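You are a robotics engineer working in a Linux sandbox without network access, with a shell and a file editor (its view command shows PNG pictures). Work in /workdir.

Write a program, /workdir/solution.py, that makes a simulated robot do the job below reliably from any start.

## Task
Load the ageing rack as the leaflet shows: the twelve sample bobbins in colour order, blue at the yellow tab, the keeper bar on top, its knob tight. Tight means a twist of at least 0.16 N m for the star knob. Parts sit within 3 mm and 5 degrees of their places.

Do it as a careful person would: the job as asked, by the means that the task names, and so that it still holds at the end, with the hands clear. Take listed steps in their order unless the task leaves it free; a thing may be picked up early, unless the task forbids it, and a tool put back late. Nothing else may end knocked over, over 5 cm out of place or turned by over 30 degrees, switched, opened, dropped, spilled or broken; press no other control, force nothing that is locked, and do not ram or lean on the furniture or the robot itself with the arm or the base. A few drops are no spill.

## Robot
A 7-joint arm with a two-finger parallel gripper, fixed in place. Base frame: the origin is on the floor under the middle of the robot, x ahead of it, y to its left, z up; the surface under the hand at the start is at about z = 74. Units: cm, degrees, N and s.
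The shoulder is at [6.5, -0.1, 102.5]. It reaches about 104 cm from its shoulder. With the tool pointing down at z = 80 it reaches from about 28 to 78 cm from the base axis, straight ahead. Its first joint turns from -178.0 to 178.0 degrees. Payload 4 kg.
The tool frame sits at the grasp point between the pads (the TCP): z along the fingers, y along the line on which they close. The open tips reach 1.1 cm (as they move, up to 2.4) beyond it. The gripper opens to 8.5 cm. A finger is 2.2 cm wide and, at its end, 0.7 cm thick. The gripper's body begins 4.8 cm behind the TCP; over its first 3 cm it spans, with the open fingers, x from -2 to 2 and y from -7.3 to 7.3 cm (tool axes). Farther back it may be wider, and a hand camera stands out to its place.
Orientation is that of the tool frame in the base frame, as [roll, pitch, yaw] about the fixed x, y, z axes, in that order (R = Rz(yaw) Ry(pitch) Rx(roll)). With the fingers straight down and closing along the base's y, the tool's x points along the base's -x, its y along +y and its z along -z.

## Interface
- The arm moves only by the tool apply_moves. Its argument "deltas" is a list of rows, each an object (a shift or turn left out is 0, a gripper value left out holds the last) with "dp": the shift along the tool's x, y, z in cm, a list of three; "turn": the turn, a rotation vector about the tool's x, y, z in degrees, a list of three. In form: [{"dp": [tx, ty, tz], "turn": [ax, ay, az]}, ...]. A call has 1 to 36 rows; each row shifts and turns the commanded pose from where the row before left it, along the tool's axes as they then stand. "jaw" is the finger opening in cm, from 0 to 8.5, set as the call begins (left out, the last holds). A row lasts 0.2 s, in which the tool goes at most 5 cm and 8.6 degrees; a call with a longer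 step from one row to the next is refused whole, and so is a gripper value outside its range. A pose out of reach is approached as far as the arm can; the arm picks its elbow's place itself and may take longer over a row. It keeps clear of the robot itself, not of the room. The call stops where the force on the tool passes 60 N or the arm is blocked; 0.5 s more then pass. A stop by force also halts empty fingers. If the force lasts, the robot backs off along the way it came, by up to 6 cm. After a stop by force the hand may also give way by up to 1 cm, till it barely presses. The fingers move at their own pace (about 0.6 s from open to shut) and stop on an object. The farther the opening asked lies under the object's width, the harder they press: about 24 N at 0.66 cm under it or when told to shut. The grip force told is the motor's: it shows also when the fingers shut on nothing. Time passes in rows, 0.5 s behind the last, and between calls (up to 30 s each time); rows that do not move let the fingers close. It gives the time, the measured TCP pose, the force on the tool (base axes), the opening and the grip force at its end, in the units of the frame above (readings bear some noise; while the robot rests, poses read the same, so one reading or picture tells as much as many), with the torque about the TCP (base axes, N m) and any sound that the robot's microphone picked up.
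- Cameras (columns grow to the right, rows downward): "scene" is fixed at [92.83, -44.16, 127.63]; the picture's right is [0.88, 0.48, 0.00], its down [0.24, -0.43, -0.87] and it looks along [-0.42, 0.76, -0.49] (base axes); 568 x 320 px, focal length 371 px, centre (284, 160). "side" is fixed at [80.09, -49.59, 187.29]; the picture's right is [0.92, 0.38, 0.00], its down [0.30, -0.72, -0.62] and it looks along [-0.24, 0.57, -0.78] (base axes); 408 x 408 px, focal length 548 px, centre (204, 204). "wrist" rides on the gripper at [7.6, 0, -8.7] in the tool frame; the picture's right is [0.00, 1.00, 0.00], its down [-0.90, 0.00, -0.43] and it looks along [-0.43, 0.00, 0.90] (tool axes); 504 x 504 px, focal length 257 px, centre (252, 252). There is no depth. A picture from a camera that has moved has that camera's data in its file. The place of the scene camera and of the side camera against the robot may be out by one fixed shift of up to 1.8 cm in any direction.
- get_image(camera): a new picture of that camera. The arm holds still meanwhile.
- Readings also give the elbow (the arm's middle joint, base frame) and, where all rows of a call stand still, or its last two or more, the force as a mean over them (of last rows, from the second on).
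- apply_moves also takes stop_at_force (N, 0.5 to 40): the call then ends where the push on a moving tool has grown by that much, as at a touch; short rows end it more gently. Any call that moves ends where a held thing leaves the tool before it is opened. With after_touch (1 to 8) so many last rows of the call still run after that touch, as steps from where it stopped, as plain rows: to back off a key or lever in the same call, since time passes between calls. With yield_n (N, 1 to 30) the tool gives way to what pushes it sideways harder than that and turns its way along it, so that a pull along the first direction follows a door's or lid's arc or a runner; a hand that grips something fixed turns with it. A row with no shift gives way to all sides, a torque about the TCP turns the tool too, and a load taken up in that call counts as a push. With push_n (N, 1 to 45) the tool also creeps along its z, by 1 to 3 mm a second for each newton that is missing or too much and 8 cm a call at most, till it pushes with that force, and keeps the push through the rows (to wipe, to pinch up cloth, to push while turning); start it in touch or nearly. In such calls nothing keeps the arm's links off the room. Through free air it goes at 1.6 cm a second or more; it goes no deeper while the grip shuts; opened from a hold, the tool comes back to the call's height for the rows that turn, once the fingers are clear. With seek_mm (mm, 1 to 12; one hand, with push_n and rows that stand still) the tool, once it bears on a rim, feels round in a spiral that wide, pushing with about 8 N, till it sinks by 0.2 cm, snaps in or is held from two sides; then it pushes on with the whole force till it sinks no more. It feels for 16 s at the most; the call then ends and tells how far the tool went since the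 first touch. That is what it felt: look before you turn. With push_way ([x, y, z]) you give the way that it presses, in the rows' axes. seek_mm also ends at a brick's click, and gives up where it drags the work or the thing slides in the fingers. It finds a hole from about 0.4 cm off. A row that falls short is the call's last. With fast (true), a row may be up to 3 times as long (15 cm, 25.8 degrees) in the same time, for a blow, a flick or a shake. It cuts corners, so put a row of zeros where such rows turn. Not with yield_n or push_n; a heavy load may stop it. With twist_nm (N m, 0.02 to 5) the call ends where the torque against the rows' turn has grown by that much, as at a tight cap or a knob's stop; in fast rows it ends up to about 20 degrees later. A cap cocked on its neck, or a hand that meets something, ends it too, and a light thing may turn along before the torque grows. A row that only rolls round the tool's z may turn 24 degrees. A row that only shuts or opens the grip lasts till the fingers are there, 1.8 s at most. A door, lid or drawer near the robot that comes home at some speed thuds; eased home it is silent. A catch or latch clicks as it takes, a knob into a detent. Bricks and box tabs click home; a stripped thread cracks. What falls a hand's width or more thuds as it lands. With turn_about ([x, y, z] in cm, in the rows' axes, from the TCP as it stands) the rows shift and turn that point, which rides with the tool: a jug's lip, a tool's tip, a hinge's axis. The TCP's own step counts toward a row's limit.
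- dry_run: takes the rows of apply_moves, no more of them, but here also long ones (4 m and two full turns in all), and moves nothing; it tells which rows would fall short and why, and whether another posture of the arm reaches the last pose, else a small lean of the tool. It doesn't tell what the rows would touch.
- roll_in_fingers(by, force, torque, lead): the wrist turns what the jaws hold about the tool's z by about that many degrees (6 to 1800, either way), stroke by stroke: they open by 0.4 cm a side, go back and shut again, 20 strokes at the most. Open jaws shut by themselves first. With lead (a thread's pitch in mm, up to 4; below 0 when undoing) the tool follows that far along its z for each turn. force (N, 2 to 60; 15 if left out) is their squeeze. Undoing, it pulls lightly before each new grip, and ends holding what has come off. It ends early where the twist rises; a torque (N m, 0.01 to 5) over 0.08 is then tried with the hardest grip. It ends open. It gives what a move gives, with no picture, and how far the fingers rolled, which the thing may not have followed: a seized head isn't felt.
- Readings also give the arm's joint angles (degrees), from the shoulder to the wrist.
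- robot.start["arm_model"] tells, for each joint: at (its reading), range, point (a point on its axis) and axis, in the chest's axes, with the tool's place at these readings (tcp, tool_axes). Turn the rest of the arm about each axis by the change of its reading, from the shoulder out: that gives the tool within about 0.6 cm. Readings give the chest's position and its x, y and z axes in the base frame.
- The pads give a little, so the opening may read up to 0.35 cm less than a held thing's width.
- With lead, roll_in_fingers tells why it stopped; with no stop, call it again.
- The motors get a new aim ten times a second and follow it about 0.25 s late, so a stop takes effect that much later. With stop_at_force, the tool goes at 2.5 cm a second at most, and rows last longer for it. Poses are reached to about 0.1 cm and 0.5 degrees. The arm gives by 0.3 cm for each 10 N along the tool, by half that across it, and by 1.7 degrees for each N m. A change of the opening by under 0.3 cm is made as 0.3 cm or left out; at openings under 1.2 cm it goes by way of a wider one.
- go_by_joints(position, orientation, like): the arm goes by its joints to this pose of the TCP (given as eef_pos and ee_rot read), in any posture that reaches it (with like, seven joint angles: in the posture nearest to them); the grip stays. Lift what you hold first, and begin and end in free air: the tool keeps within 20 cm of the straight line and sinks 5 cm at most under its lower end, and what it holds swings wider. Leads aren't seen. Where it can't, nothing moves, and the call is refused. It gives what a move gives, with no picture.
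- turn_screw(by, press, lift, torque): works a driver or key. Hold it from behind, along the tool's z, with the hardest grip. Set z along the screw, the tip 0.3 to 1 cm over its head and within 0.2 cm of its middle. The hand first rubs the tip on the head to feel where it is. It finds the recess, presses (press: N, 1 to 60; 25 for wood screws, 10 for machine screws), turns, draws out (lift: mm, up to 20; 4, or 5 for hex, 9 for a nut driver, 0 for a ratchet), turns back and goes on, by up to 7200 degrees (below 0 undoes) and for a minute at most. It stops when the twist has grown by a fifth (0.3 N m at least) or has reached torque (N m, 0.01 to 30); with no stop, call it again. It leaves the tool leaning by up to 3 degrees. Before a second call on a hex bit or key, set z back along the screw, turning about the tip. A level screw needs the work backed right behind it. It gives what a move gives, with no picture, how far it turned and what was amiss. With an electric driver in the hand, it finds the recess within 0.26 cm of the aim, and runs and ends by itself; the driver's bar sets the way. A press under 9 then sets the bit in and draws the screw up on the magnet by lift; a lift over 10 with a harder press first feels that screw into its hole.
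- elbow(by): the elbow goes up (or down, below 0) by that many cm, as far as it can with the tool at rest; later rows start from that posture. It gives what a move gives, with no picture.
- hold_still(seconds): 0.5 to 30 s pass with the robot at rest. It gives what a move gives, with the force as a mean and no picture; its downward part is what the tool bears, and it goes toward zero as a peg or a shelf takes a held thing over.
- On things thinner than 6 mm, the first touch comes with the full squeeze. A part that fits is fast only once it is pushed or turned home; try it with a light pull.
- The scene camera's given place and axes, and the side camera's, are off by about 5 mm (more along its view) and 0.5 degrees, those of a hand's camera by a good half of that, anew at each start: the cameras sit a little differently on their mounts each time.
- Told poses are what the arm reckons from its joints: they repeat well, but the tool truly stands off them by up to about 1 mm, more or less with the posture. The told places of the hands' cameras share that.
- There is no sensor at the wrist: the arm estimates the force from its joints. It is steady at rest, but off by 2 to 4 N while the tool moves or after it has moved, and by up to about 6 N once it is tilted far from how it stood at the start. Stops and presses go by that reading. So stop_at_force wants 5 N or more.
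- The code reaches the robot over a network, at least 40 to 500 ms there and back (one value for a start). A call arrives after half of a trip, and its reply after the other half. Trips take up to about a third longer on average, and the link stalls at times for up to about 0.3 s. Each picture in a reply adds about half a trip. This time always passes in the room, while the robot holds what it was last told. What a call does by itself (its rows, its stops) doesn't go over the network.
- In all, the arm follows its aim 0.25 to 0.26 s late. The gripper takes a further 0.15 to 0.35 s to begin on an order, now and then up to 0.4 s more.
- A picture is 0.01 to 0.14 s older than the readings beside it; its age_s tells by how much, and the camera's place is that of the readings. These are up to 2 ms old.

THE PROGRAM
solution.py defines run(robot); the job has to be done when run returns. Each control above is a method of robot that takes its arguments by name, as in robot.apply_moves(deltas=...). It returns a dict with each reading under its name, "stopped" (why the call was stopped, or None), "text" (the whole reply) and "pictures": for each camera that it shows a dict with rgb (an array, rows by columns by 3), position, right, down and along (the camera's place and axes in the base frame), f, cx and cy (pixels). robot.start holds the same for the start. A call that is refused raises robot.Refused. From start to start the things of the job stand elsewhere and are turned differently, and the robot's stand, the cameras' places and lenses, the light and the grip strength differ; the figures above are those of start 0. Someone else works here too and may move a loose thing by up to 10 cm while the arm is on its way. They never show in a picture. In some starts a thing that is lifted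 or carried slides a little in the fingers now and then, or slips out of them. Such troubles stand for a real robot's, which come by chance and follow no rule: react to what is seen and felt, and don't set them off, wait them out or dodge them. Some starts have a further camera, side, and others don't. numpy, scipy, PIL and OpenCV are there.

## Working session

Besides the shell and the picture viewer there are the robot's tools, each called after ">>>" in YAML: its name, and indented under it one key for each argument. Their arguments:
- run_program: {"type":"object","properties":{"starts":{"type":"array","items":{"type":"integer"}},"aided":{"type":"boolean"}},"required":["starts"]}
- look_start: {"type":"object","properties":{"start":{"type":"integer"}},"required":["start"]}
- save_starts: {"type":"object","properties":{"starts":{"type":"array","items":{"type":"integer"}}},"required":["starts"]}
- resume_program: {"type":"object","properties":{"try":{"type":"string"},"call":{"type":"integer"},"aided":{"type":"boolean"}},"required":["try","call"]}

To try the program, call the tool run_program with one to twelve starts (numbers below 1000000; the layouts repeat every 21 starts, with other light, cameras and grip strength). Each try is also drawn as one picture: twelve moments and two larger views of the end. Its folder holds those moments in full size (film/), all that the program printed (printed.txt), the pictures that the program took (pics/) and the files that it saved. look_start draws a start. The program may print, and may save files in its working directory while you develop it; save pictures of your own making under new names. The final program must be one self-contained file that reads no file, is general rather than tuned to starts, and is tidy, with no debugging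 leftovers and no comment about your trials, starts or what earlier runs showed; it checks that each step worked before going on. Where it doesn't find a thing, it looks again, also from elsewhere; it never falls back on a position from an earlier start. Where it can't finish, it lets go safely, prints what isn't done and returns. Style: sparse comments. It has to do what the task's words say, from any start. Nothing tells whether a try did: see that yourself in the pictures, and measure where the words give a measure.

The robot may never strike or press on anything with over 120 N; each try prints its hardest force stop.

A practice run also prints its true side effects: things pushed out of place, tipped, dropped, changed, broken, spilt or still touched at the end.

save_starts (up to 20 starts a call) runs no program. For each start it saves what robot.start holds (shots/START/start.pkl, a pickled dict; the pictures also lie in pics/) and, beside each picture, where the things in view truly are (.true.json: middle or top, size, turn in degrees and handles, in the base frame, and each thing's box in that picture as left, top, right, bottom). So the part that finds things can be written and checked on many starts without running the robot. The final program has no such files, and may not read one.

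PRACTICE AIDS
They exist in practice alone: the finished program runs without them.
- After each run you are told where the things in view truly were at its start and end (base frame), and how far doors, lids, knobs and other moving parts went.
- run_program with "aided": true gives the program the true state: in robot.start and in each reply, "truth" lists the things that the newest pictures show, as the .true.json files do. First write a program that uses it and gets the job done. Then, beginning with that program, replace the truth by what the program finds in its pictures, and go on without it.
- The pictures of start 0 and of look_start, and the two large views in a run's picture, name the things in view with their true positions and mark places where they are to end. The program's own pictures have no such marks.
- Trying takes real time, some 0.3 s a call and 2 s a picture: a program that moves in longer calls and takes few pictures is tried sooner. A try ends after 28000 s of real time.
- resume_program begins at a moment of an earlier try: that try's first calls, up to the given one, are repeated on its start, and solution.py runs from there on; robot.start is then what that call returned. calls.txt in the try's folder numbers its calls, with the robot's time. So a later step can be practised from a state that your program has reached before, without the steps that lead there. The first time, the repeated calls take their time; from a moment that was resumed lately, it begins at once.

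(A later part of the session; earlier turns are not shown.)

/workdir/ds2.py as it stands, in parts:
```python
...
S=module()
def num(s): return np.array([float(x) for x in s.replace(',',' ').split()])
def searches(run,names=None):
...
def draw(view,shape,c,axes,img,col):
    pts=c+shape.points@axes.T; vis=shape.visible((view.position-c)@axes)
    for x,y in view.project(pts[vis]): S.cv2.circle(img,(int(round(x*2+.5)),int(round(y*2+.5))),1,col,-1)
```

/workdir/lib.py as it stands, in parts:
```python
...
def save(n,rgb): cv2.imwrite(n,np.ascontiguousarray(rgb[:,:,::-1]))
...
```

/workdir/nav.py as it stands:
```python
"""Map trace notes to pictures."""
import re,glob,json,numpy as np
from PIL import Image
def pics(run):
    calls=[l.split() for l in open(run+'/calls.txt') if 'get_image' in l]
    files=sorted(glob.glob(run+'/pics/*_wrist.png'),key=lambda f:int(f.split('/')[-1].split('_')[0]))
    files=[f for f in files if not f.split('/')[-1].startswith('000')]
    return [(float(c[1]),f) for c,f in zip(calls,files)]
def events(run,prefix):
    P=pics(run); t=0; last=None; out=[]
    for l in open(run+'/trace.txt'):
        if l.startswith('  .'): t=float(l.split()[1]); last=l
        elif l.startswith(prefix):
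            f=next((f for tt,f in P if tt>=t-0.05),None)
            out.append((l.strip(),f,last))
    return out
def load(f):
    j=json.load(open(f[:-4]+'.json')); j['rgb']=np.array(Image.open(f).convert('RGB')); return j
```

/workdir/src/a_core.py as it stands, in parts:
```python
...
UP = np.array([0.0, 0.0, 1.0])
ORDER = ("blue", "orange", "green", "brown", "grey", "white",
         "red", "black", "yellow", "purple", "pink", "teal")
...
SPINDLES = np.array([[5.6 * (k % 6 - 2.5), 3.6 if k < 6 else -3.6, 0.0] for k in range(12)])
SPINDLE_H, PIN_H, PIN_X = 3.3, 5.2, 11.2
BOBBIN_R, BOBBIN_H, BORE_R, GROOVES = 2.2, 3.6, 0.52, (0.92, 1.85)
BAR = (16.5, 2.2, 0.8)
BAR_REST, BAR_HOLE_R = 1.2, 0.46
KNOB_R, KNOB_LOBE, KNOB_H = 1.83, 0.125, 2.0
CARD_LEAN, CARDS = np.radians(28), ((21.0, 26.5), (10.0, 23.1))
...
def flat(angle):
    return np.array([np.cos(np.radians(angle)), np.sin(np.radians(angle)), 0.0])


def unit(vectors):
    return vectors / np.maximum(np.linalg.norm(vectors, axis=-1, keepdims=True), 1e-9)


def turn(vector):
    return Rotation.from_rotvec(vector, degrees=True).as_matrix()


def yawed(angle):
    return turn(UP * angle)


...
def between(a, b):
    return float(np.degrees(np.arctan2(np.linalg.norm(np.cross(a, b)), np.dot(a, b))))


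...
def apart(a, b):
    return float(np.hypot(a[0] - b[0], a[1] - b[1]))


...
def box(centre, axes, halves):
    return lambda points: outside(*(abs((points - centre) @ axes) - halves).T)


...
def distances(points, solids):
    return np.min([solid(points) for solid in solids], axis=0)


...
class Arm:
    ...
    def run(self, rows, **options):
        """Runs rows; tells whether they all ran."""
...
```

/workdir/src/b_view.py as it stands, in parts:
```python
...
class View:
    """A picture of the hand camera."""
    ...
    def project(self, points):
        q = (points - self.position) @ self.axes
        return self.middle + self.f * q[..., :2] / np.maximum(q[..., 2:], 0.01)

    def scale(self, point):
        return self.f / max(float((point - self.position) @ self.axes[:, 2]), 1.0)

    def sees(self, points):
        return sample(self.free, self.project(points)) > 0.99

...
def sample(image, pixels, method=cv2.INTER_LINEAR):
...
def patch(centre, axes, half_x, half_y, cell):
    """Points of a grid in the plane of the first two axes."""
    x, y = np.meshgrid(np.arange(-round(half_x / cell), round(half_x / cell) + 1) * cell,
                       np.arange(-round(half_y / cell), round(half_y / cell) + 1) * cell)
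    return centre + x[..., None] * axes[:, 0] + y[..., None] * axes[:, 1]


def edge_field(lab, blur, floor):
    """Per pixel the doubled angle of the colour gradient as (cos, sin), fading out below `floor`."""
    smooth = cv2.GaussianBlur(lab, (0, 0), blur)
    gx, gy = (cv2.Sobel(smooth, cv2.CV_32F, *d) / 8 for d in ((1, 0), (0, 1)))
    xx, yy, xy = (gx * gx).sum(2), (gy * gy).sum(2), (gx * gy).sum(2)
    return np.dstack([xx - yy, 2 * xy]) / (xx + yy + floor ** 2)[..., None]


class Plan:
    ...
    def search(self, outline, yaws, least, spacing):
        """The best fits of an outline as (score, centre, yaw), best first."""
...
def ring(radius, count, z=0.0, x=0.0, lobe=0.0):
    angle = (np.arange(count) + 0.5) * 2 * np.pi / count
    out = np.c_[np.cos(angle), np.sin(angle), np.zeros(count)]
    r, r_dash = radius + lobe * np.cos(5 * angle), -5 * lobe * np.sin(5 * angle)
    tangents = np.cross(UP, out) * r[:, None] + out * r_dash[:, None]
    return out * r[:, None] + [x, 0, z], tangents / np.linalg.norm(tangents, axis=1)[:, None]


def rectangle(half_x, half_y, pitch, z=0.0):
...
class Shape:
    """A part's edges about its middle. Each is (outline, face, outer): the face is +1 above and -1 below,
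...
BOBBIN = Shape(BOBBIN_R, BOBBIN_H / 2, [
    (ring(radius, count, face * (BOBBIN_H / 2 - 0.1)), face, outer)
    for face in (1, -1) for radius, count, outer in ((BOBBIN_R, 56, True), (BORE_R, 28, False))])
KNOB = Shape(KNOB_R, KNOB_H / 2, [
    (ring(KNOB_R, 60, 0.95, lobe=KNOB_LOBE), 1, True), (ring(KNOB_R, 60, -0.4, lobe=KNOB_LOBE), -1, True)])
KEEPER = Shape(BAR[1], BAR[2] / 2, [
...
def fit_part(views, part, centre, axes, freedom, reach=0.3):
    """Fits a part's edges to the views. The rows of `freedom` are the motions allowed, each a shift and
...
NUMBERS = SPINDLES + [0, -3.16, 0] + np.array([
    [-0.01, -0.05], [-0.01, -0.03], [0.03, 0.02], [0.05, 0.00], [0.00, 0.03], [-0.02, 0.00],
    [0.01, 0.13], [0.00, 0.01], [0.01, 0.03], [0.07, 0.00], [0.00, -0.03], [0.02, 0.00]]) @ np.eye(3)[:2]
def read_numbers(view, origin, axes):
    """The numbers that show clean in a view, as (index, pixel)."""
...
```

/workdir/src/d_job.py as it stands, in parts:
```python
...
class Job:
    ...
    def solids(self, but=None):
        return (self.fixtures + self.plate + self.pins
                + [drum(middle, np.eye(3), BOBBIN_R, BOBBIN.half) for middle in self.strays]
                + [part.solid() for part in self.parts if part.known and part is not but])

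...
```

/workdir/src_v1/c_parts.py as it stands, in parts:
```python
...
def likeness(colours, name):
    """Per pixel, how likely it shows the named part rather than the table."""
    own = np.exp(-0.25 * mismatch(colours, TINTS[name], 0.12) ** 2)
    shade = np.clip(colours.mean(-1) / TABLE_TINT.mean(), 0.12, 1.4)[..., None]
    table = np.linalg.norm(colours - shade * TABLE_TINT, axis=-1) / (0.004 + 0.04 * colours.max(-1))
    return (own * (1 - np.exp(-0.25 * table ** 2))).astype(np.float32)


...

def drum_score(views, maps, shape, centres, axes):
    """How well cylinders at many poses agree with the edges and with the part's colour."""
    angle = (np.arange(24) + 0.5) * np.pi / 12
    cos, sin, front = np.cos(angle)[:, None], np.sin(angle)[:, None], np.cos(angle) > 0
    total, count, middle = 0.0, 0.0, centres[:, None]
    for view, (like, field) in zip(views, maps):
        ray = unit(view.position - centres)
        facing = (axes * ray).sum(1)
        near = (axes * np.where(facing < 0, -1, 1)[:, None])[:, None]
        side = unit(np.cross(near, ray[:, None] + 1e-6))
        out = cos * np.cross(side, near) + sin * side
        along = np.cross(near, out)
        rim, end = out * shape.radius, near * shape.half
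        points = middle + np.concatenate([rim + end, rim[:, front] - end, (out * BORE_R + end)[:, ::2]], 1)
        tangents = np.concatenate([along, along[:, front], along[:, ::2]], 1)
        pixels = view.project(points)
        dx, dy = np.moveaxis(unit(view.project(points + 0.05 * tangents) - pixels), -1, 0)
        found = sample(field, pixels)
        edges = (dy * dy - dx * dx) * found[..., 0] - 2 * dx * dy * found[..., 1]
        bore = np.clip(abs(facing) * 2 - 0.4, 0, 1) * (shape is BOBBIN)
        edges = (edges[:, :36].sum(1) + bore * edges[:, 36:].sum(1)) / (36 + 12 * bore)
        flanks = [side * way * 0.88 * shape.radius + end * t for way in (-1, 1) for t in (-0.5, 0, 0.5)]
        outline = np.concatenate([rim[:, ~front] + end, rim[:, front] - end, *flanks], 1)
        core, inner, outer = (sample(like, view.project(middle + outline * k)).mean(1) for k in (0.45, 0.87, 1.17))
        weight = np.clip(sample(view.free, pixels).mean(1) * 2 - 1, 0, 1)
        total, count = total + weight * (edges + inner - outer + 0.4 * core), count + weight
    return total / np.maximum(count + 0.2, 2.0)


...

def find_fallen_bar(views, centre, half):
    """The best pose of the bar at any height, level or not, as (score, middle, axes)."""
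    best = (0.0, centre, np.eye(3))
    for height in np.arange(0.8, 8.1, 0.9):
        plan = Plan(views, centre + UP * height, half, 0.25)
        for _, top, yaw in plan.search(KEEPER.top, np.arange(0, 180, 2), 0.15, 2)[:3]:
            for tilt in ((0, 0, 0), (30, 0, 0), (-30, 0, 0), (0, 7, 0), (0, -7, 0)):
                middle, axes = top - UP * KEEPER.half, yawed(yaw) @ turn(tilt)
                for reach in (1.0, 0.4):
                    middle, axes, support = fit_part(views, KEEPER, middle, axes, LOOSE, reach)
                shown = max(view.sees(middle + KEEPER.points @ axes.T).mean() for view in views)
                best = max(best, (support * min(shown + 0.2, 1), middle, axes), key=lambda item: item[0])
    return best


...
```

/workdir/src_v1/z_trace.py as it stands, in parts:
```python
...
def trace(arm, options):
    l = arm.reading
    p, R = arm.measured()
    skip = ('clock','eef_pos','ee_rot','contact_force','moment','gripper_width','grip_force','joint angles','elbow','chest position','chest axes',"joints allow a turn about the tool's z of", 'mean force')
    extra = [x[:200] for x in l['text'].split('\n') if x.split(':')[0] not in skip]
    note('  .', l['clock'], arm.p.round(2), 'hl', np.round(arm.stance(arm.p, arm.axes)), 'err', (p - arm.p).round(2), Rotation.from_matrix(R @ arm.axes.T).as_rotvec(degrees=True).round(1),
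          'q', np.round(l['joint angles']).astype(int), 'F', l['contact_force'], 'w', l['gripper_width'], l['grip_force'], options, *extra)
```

View /workdir/v/k.png

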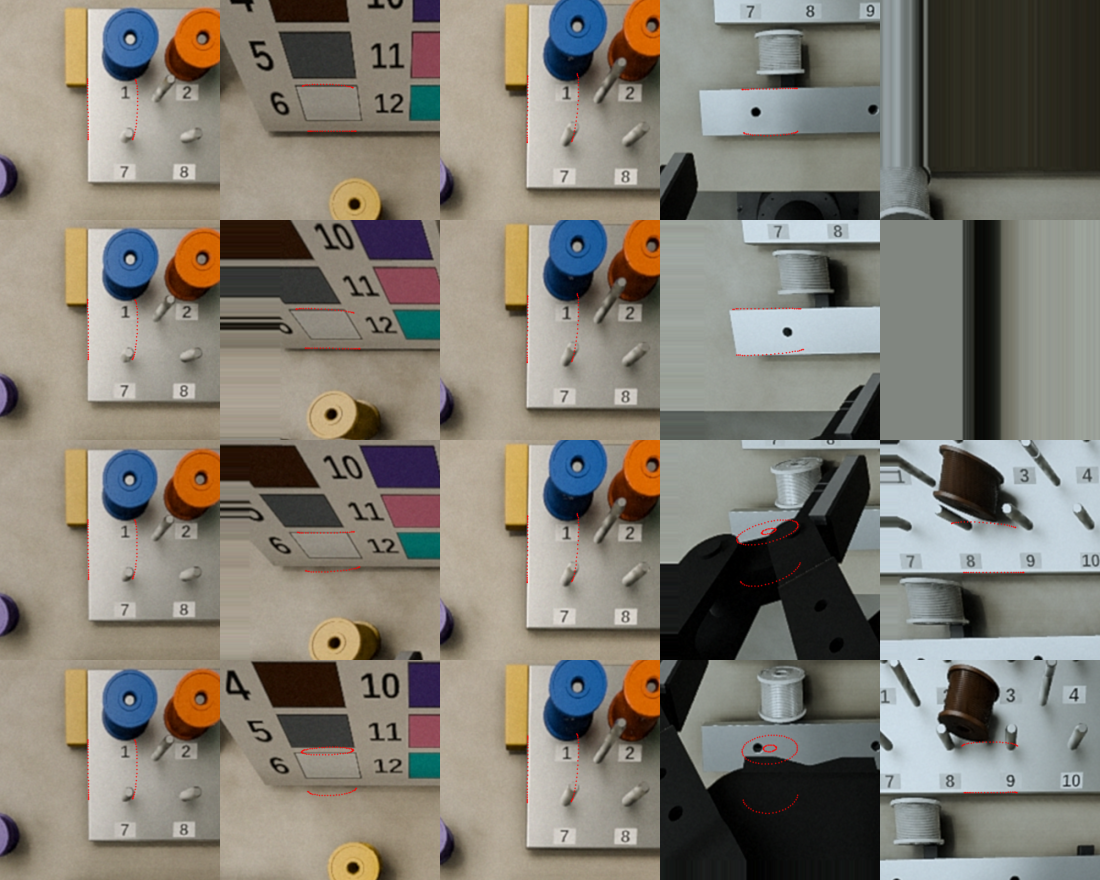

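```bash
cd /workdir && rm -rf src_v2 && cp -r src src_v2 && python - <<'E'
import re
s=open('src/c_parts.py').read()
a=s.index('def drum_score'); b=s.index('def find_fallen_bar')
new='''def edge_match(view, field, points, tangents):
    """For each point of an outline, how well the picture's edges run along it, 1 at best."""
    pixels = view.project(points)
    dx, dy = np.moveaxis(unit(view.project(points + 0.05 * tangents) - pixels), -1, 0)
    found = sample(field, pixels)
    return (dy * dy - dx * dx) * found[..., 0] - 2 * dx * dy * found[..., 1]


def bobbin_match(view, field, centres, frames):
    """For bobbins at many poses: how well their edges show in a view, and their outlines from the middle."""
    angle = (np.arange(24) + 0.5) * np.pi / 12
    cos, sin, front = np.cos(angle)[:, None], np.sin(angle)[:, None], np.cos(angle) > 0
    ray, middle = unit(view.position - centres), centres[:, None]
    facing = (frames[..., 2] * ray).sum(1)
    near = (frames[..., 2] * np.where(facing < 0, -1, 1)[:, None])[:, None]
    side = unit(np.cross(near, ray[:, None] + 1e-6))
    out = cos * np.cross(side, near) + sin * side
    along, rim, end = np.cross(near, out), out * BOBBIN_R, near * (BOBBIN.half - 0.1)
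    flanks = np.concatenate([side * way * WINDING_R + end * t for way in (-1, 1) for t in (-0.5, -0.1, 0.3)], 1)
    groups = ((rim + end, along, 1.0), (rim[:, front] - end, along[:, front], 0.7),
              (out[:, ::2] * BORE_R + end, along[:, ::2], np.clip(1.5 * abs(facing) - 0.3, 0, 0.7)),
              (flanks[:, :3], near, np.clip(1.3 - 1.5 * abs(facing), 0, 0.6)),
              (flanks[:, 3:], near, np.clip(1.3 - 1.5 * abs(facing), 0, 0.6)))
    edges = sum(weight * edge_match(view, field, middle + points, tangents).mean(1)
                for points, tangents, weight in groups) / sum(weight for _, _, weight in groups)
    return edges, np.concatenate([rim[:, ~front] + end, rim[:, front] - end, flanks], 1)


def knob_match(view, field, centres, frames):
    """The same for the knob, of which only the outline shows well."""
    ray = unit(view.position - centres)[:, None]
    side = unit(np.cross(ray, view.axes[:, 1]))
    ways = ring(1, 20)[0] @ np.concatenate([side, np.cross(ray, side), ray], 1)
    points = KNOB.points[::2] @ frames.transpose(0, 2, 1)
    corners = np.take_along_axis(points, (ways @ points.transpose(0, 2, 1)).argmax(2)[..., None], 1)
    outline = (corners + np.roll(corners, 1, 1)) / 2
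    tangents = np.cross(ray, ways + np.roll(ways, 1, 1))
    return edge_match(view, field, centres[:, None] + outline, tangents).mean(1), outline


def pose_scores(views, maps, shape, centres, frames):
    """How well a bobbin or the knob at many poses agrees with the edges and with its colour."""
    total, count = 0.0, 0.0
    for view, (like, field) in zip(views, maps):
        edges, outline = (knob_match if shape is KNOB else bobbin_match)(view, field, centres, frames)
        core, inner, outer = (view.project(centres[:, None] + outline * k) for k in (0.45, 0.88, 1.15))
        colour = (0.4 * sample(like, core) + sample(like, inner) - sample(like, outer)).mean(1)
        weight = np.clip(sample(view.free, outer).mean(1) * 2 - 1, 0, 1)
        total, count = total + weight * (1.4 * edges + 0.7 * colour), count + weight
    return total / np.maximum(count + 0.2, 2.5)


def find_fallen(views, shape, name, centre, half, solids):
    """Likely poses (score, middle, axes) of a bobbin or the knob that lies anyhow, best first."""
    cell, rng = 0.6, np.random.default_rng(0)
    likes = [likeness(view.tints, name) * view.free for view in views]
    fields = [edge_field(view.lab, 0.8, 2.0) for view in views]
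    grid = patch(centre, np.eye(3), half, half, cell)[..., None, :] + UP * np.arange(1.0, 10, cell)[:, None]
    total, count = 0.0, 0.0
    for view, like in zip(views, likes):
        pixels = view.project(grid)
        total = total + np.sqrt(sample(cv2.GaussianBlur(like, (0, 0), 0.9 * view.scale(centre)), pixels))
        count = count + sample(view.free, pixels)
    share = total / np.maximum(count + 0.3, 2.3)
    seeds, share = grid[share > 0.3], share[share > 0.3]
    share = share * (distances(seeds, solids) > 0.6 * shape.half)
    if not share.any():
        return []
    count = int(np.clip(8 * np.count_nonzero(share), 12000, 90000))
    centres = seeds[rng.choice(len(seeds), count, p=share ** 2 / (share ** 2).sum())]
    tilts = rng.choice([0, 90, 90, 180], count) + rng.normal(size=count) * rng.choice([3, 30], count)
    spins = rng.uniform(0, 360, (2, count))
    frames = Rotation.from_euler("ZYZ", np.c_[spins[0], tilts, spins[1]], degrees=True).as_matrix()
    for blur, keep, spread in ((2.5, 600, 0.45), (2.0, 200, 0.3), (1.5, 60, 0.2), (0.9, 20, 0.1), (0.6, 8, 0.05)):
        maps = [[cv2.GaussianBlur(image, (0, 0), blur) for image in pair] for pair in zip(likes, fields)]
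        scores = np.concatenate([pose_scores(views, maps, shape, centres[k:k + 3000], frames[k:k + 3000])
                                 for k in range(0, len(centres), 3000)])
        order = np.argsort(np.where(distances(centres, solids) > 0.5 * shape.half, -scores, 9))
        axes = frames[..., 2] * (1 if shape is KNOB else np.sign(frames[:, 2:, 2]))
        kinds = np.rint(np.c_[centres, 2 * axes])[order]
        best = order[np.sort(np.unique(kinds, axis=0, return_index=True)[1])[:keep]]
        centres, frames, scores = centres[best], frames[best], scores[best]
        for _ in range(30):
            shifts, turns = rng.normal(size=(2, len(best), 3)) * spread * rng.random((2, len(best), 1))
            new_centres, new_frames = centres + shifts, turn(50 * turns) @ frames
            new_scores = pose_scores(views, maps, shape, new_centres, new_frames)
            better = (new_scores > scores) & (distances(new_centres, solids) > 0.5 * shape.half)
            centres[better], frames[better], scores[better] = new_centres[better], new_frames[better], new_scores[better]
    return sorted(zip(scores, centres, frames), key=lambda item: -item[0])


'''
open('src/c_parts.py','w').write(s[:a]+new+s[b:])
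s=open('src/a_core.py').read()
s=s.replace("BOBBIN_R, BOBBIN_H, BORE_R, GROOVES = 2.2, 3.6, 0.52, (0.92, 1.85)","BOBBIN_R, BOBBIN_H, WINDING_R, BORE_R, GROOVES = 2.2, 3.6, 1.95, 0.52, (0.92, 1.85)")
s=s.replace("KNOB_R, KNOB_LOBE, KNOB_H = 1.83, 0.125, 2.0","KNOB_R, KNOB_LOBE, KNOB_H, HUB_R = 1.83, 0.125, 2.0, 1.15")
open('src/a_core.py','w').write(s)
s=open('src/b_view.py').read()
s=s.replace("(ring(KNOB_R, 60, -0.4, lobe=KNOB_LOBE), -1, True)])","(ring(KNOB_R, 60, -0.4, lobe=KNOB_LOBE), -1, True),\n    (ring(HUB_R, 32, -1.0), -1, False)])")
open('src/b_view.py','w').write(s)
E
cat > t_ff.py <<'E'
import sys,time,ds2,numpy as np,cv2
from ds2 import S
from PIL import Image
cols=[]
def go(run,want,show=True):
  for ln,l,job,part,views,place,fs in ds2.searches(run):
    if ln not in want: continue
    V=views(); t=time.time()
    floor=S.box(place-S.UP*5,np.eye(3),[999,999,5])
    others=[s for s in job.solids(but=part) if s not in job.pins]+[floor]
    C=S.find_fallen(V,part.shape,part.name,place,25,others); D=[]
    for sc,c,ax in C:
        if all(np.linalg.norm(c-d[1])>1.2 or abs(ax[:,2]@d[2][:,2])<0.8 or (part.shape is S.KNOB and ax[:,2]@d[2][:,2]<0.8) for d in D): D.append((sc,c,ax))
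    print(run[-1],ln,part.name,f'{time.time()-t:.0f}s',' | '.join(f'{sc:.2f} {((c-job.origin)@S.yawed(job.yaw)).round(1)} {S.between(ax[:,2],S.UP):.0f}' for sc,c,ax in D[:3]))
    if show and C:
        _,c,ax=C[0]; row=[]
        for v in V:
            im=cv2.resize((v.rgb**0.6*255).astype(np.uint8),None,fx=2,fy=2,interpolation=cv2.INTER_CUBIC); ds2.draw(v,part.shape,c,ax,im,(255,0,0))
            x,y=v.project(c)*2; row.append(cv2.getRectSubPix(im,(170,170),(float(x),float(y))))
        cols.append(np.vstack(row))
if __name__=='__main__':
    for a in sys.argv[1:]:
        r,w=a.split(':'); go('runs/'+r,[int(x) for x in w.split(',')])
    if cols: Image.fromarray(np.hstack(cols)).save('v/k.png')
E
python t_ff.py 014_start2:2944,2970,2996,3022,3052 014_start3:2499,2522
```

```text
2 2944 knob 11s 1.94 [ 12.  -14.3  -0.6] 3 | 1.94 [ 12.  -14.3  -0.1] 178
2 2970 knob 7s 1.70 [25.9 -3.   0.8] 87 | 1.51 [25.6 -2.8  1.1] 103 | 1.39 [25.9 -2.9  0.5] 55
2 2996 knob 8s 1.82 [22.5 -4.1  0.7] 94 | 1.61 [22.3 -3.8  1. ] 90
2 3022 knob 8s 1.45 [27.4 -1.1  0.8] 94 | 1.25 [27.3 -0.6  0.6] 81
2 3052 knob 9s 1.37 [27.4 -1.3  0.3] 131 | 1.35 [27.4 -1.2  0.3] 90 | 1.30 [27.2 -1.2 -0.4] 93
3 2499 knob 9s 1.73 [11.  -9.5  0.6] 170 | 1.71 [11.  -9.4 -0. ] 15
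3 2522 knob 9s 1.65 [11.2 -9.5  0.6] 164 | 1.64 [11.3 -9.3 -0. ] 16 | 1.56 [11.  -9.5  0.7] 137
```

View /workdir/v/k.png

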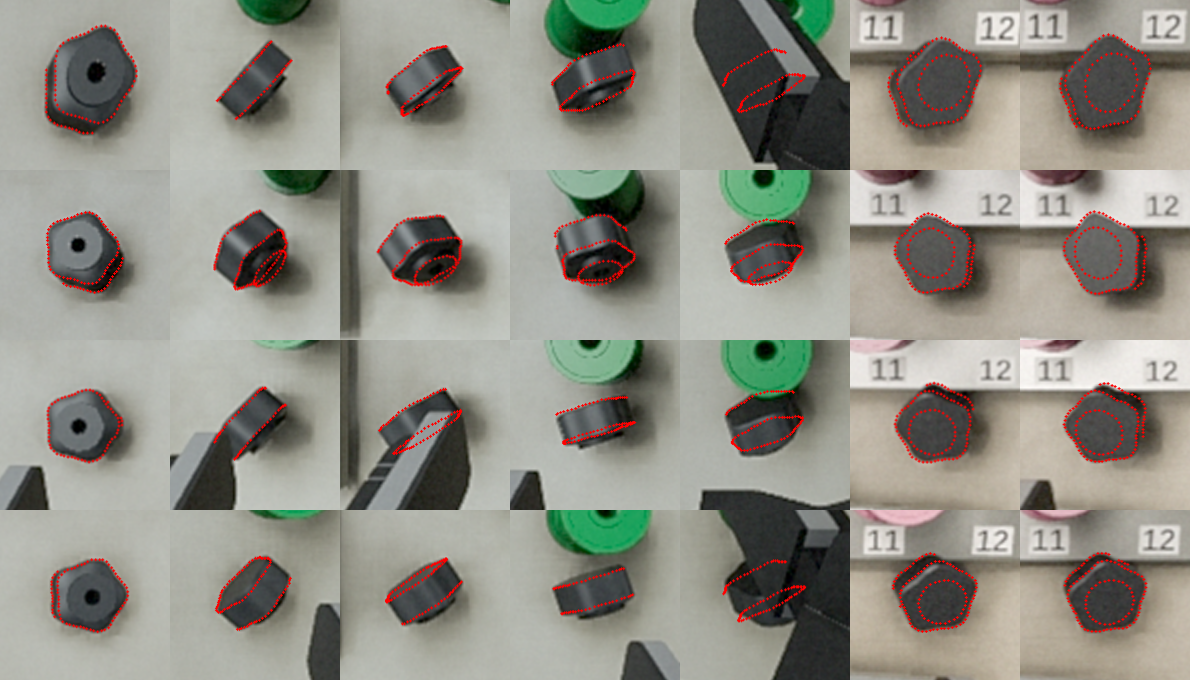

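```bash
cd /workdir && python - <<'E'
s=open('src/c_parts.py').read()
old=s[s.index('def knob_match'):s.index('def pose_scores')]
new='''def knob_match(view, field, centres, frames):
    """The same for the knob, of which only the outline and the hole show well."""
    ray, middle, placed = unit(view.position - centres)[:, None], centres[:, None], frames.transpose(0, 2, 1)
    side = unit(np.cross(ray, view.axes[:, 1]))
    ways = ring(1, 20)[0] @ np.concatenate([side, np.cross(ray, side), ray], 1)
    points = KNOB.points[::2] @ placed
    corners = np.take_along_axis(points, (ways @ points.transpose(0, 2, 1)).argmax(2)[..., None], 1)
    outline = (corners + np.roll(corners, 1, 1)) / 2
    edges = edge_match(view, field, middle + outline, np.cross(ray, ways + np.roll(ways, 1, 1))).mean(1)
    rim, tangents = ring(THREAD_R, 10, -KNOB.half)
    hole = edge_match(view, field, middle + rim @ placed, tangents @ placed).mean(1)
    return edges + (hole - 0.2) * np.clip(-(ray[:, 0] * frames[..., 2]).sum(1) - 0.4, 0, 0.3), outline


'''
open('src/c_parts.py','w').write(s.replace(old,new))
s=open('src/a_core.py').read()
s=s.replace("KNOB_R, KNOB_LOBE, KNOB_H, HUB_R = 1.83, 0.125, 2.0, 1.15","KNOB_R, KNOB_LOBE, KNOB_H, HUB_R, THREAD_R = 1.83, 0.125, 2.0, 1.15, 0.33")
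open('src/a_core.py','w').write(s)
E
(python t_ff.py 014_start2:2944,2970,2996,3022,3052 014_start3:2499,2522 > v/a.txt &  python t_ff.py 014_start2:89,131,302,1083,1284,1324,1338,1371,2082,2719 014_start3:127,217,498,510,557,930 014_start4:127,329,863 > v/b.txt; wait); cat v/a.txt v/b.txt
```

```text
2 2944 knob 10s 2.13 [ 12.  -14.3  -0.2] 179 | 1.93 [ 12.  -14.3  -0.6] 5 | 1.84 [ 12.  -14.1  -0.6] 34
2 2970 knob 9s 1.71 [26.  -3.1  0.8] 93 | 1.56 [25.6 -2.8  0.8] 83
2 2996 knob 9s 1.82 [22.5 -4.1  0.8] 87 | 1.62 [22.3 -3.8  0.9] 85
2 3022 knob 7s 1.49 [27.5 -1.   0.6] 93 | 1.25 [27.4 -0.7  0.6] 79
2 3052 knob 11s 1.38 [27.4 -1.3  0.3] 87 | 1.36 [27.5 -1.1  0.8] 131 | 1.32 [27.5 -0.7  1.6] 94
3 2499 knob 10s 1.71 [11.  -9.4  0. ] 15 | 1.66 [11.1 -9.6  0.1] 28
3 2522 knob 8s 1.63 [11.3 -9.4  0. ] 17 | 1.56 [11.3 -9.6  0.6] 160 | 1.55 [11.3 -9.5  0.3] 42
2 89 blue 5s 1.73 [-4.6  1.1  2.2] 87 | 1.12 [-4.9  1.   3.1] 105
2 131 blue 4s 1.55 [26.4 -1.3  1. ] 94 | 1.05 [26.5 -1.1  1.8] 87
2 302 orange 4s 1.53 [-3.8  7.1  2.1] 91 | 1.06 [-3.6  7.3  2.7] 92
2 1083 brown 13s 1.62 [-7.5 -1.2  2. ] 90 | 1.26 [-3.8  7.1  2.1] 89 | 1.04 [-7.7 -1.2  2.8] 80
2 1284 grey 6s 1.49 [8.4 3.6 1.7] 179 | 0.88 [24.3 23.8 -0.3] 126 | 0.80 [8.1 3.3 3. ] 90
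2 1324 white 10s 1.18 [-11.3 -10.8   0.9] 89 | 1.10 [-12.2 -15.4   5.2] 94 | 1.06 [-13.1 -15.5   4.2] 88
2 1338 white 13s 0.94 [-11.3 -10.3   1.1] 77 | 0.81 [ -1.9 -15.7   4.5] 100 | 0.81 [-16.6 -16.5   1.7] 114
2 1371 white 10s 1.08 [-11.3 -10.6   0.8] 89 | 0.87 [ 11.6 -16.    1.7] 121 | 0.87 [-16.3 -16.2   1.8] 61
2 2082 black 9s 1.38 [22.6 -2.   1.1] 89 | 1.16 [22.5 -2.1  2.7] 98
2 2719 purple 5s 1.87 [-4.1 -3.   5.5] 6 | 1.08 [-4.1 -3.3  6. ] 83 | 1.08 [-4.3 -3.5  6.9] 138
3 127 orange 4s 1.87 [-8.8  4.   4.3] 164 | 1.10 [-9.3  4.2  4.8] 92 | 1.08 [-9.4  4.9  4.3] 22
3 217 green 3s 1.94 [10.2  9.1  1.3] 156 | 1.05 [10.2  9.1  1.2] 104
3 498 white 12s 1.33 [14.   3.6  1.8] 179
3 510 white 11s 0.97 [-14.7  -6.1   1.2] 101 | 0.96 [-15.1  -5.9   1. ] 113 | 0.94 [-11.   -6.3   1.9] 100
3 557 white 11s 1.00 [-4.6 -6.4  1.9] 75 | 0.93 [-17.  -14.4   1.7] 49 | 0.92 [ 10.7 -16.5   1.8] 110
3 930 white 13s 0.93 [13.9  3.6  1.7] 3
4 127 orange 4s 1.49 [-31.5  10.3   0.9] 91 | 1.02 [-31.9  10.9   0.2] 96
4 329 brown 10s 1.31 [-27.    0.4   0.8] 86 | 0.90 [-27.1   0.3   1.7] 101
4 863 black 11s 1.29 [ 14.4 -10.1   1.1] 87 | 1.08 [14.6 -9.8  1.8] 78 | 1.01 [ 14.7 -10.2   0.7] 26
```

```bash
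cd /workdir && cat > t_rk.py <<'E'
import sys,re,ds2,nav,numpy as np
from ds2 import S
for run in sys.argv[1:]:
    l=[l for l in open(run+'/trace.txt') if l.startswith('rack')][-1]
    b=re.findall(r'\[(.*?)\]',l); mount=ds2.num(b[1]); o=ds2.num(b[0]); yaw=float(l.split(']')[1].split()[0])
    out=[]
    for l,f,last in nav.events(run,'in hand'):
        w=float(re.search(r' w (\S+)',last)[1])
        v=S.View(nav.load(f),w,mount)
        def chk(o,yaw):
            F=S.read_numbers(v,o,S.yawed(yaw))
            g=[np.linalg.norm(v.project(o+S.yawed(yaw)@S.NUMBERS[k])-p)/v.scale(o+S.yawed(yaw)@S.NUMBERS[k]) for k,p in F]
            return f'{len(F)}'+(f'/{np.median(g):.2f}' if g else '')
        P=S.Shape(1,1,[(S.rectangle(17.5,7.8,0.5),1,True)])
        sup=lambda o:S.fit_part([v],P,o,S.yawed(yaw),S.LEVEL*0.01,0.1)[2]
        o2=o+S.yawed(yaw)@[3,2,0]
        out.append(f'{l.split()[2][:3]} {chk(o,yaw)} {sup(o):.2f}|{sup(o2):.2f}')
    print(run[-8:],'; '.join(out))
E
python t_rk.py runs/013_start29 runs/013_start30 runs/013_start33 runs/012_start24
```

```text
_start29 blu 7/0.03 0.59|0.16; ora 7/0.03 0.57|0.14; gre 7/0.03 0.50|0.13; bro 4/0.03 0.40|0.16; gre 3/0.05 0.34|0.15; whi 0 0.76|0.13; red 3/0.06 0.35|0.17; bla 4/0.03 0.54|0.17; yel 3/0.04 0.15|0.16; pur 4/0.04 0.47|0.14; pin 2/0.03 0.48|0.15; tea 1/0.04 0.58|0.15; kee 0 0.34|0.17; kno 0 0.33|0.17
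_start30 blu 3/0.03 0.84|0.14; ora 3/0.03 0.68|0.21; gre 3/0.03 0.82|0.15; bro 2/0.01 0.61|0.15; gre 1/0.06 0.51|0.15; whi 0 0.62|0.17; red 1/0.01 0.36|0.22; bla 1/0.04 0.52|0.20; yel 0 0.30|0.18; pur 1/0.05 0.33|0.16; pin 0 0.52|0.20; tea 1/0.04 0.73|0.15; kee 0 0.75|0.16; kno 0 0.15|0.21
_start33 blu 8/0.02 0.58|0.10; ora 6/0.04 0.43|0.14; gre 6/0.02 0.62|0.12; bro 3/0.03 0.49|0.10; gre 3/0.01 0.79|0.10; whi 0 0.81|0.10; red 3/0.01 0.23|0.12; bla 5/0.02 0.22|0.12; yel 3/0.03 0.26|0.15; pur 2/0.01 0.18|0.11; pin 1/0.03 0.54|0.13; tea 0 0.55|0.16; kee 0 0.21|0.14; kno 0 0.27|0.14
_start24 blu 7/0.02 0.61|0.22; ora 6/0.03 0.64|0.23; gre 7/0.03 0.54|0.21; bro 4/0.05 0.52|0.24; gre 3/0.04 0.41|0.20; gre 3/0.03 0.37|0.23; whi 0 0.74|0.22; red 3/0.01 0.21|0.26; bla 3/0.03 0.22|0.26; yel 3/0.04 0.21|0.25; pur 3/0.05 0.24|0.23; pin 2/0.03 0.26|0.23; tea 1/0.05 0.61|0.24; kee 1/0.01 0.37|0.23; kno 0 0.32|0.31
```

```bash
cd /workdir && cat > t_rk.py <<'E'
import sys,re,ds2,nav,numpy as np
from ds2 import S
for run in sys.argv[1:]:
    l=[l for l in open(run+'/trace.txt') if l.startswith('rack')][-1]
    b=re.findall(r'\[(.*?)\]',l); mount=ds2.num(b[1]); o=ds2.num(b[0]); yaw=float(l.split(']')[1].split()[0])
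    out=[]; rng=np.random.default_rng(0); fa=n=0
    for l,f,last in nav.events(run,'in hand'):
        w=float(re.search(r' w (\S+)',last)[1]); name=l.split()[2]
        k=S.ORDER.index(name) if name in S.ORDER else 12
        v=S.View(nav.load(f),w,mount)
        def chk(o,yaw):
            ax=S.yawed(yaw)
            g=[np.linalg.norm(v.project(o+ax@S.NUMBERS[k])-p)/v.scale(o+ax@S.NUMBERS[k]) for k,p in S.read_numbers(v,o,ax)]
            seats=[o+ax@s+S.UP*1.8 for s in S.SPINDLES[:k]]
            fits=[(S.fit_part([v],S.BOBBIN,c,np.eye(3),S.LEVEL),c) for c in seats if v.sees(c+S.BOBBIN.top[0]).mean()>0.5]
            return sum(x<0.15 for x in g), sum(f[2]>0.55 and S.apart(f[0],c)<0.3 for f,c in fits), len(fits)
        r=chk(o,yaw)
        for _ in range(5):
            q=chk(o+S.flat(rng.uniform(0,360))*rng.uniform(1,10),yaw); fa+=q[0]+q[1]>0; n+=1
        out.append(f'{name[:3]} {r[0]},{r[1]}/{r[2]}')
    print(run[-8:],'; '.join(out),'missed moves',fa,n)
E
python t_rk.py runs/013_start29 runs/013_start30 runs/013_start33 runs/012_start24 runs/013_start31 runs/013_start32 runs/012_start23
```

```text
_start29 blu 7,0/0; ora 7,1/1; gre 7,0/1; bro 4,0/1; gre 3,0/1; whi 0,0/1; red 3,4/4; bla 4,2/3; yel 3,4/5; pur 4,2/2; pin 2,2/3; tea 1,0/0; kee 0,4/6; kno 0,6/10 missed moves 0 70
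_start30 blu 3,0/0; ora 3,1/1; gre 3,0/1; bro 2,0/1; gre 1,0/1; whi 0,0/1; red 1,4/4; bla 1,2/2; yel 0,4/5; pur 1,2/2; pin 0,2/3; tea 1,0/0; kee 0,4/6; kno 0,7/10 missed moves 0 70
_start33 blu 8,0/0; ora 6,1/1; gre 6,0/1; bro 3,0/1; gre 3,0/1; whi 0,0/1; red 3,3/3; bla 5,2/2; yel 3,4/5; pur 2,2/2; pin 1,2/3; tea 0,0/0; kee 0,4/6; kno 0,8/10 missed moves 0 70
_start24 blu 7,0/0; ora 6,0/0; gre 7,1/1; bro 4,0/0; gre 3,1/1; gre 3,0/0; whi 0,0/1; red 3,3/3; bla 3,3/3; yel 3,4/5; pur 3,2/2; pin 2,3/3; tea 1,0/0; kee 1,6/6; kno 0,8/10 missed moves 0 75
_start31 blu 4,0/0; ora 5,0/1; gre 3,0/0; bro 3,0/1; gre 2,0/1; whi 0,0/1; red 2,4/4; bla 1,3/3; yel 2,4/5; pur 3,2/2; pin 1,2/3; tea 1,0/0; kee 0,4/6; kno 0,9/10 missed moves 0 70
_start32 blu 4,0/0; ora 4,0/0; gre 3,1/1; bro 1,0/0; gre 1,0/1; whi 0,0/1; red 1,4/4; bla 1,3/3; yel 1,4/5; pur 1,3/3; pin 1,2/3; tea 1,0/0; kee 0,4/6; kno 0,9/10 missed moves 0 70
_start23 blu 5,0/0; ora 6,1/1; gre 5,1/1; bro 2,0/1; gre 2,0/1; whi 0,1/1; red 4,4/4; bla 3,2/3; yel 1,4/5; pur 3,2/2; pin 2,3/3; tea 1,0/0; kee 0,5/6; kno 0,8/10 missed moves 0 70
```

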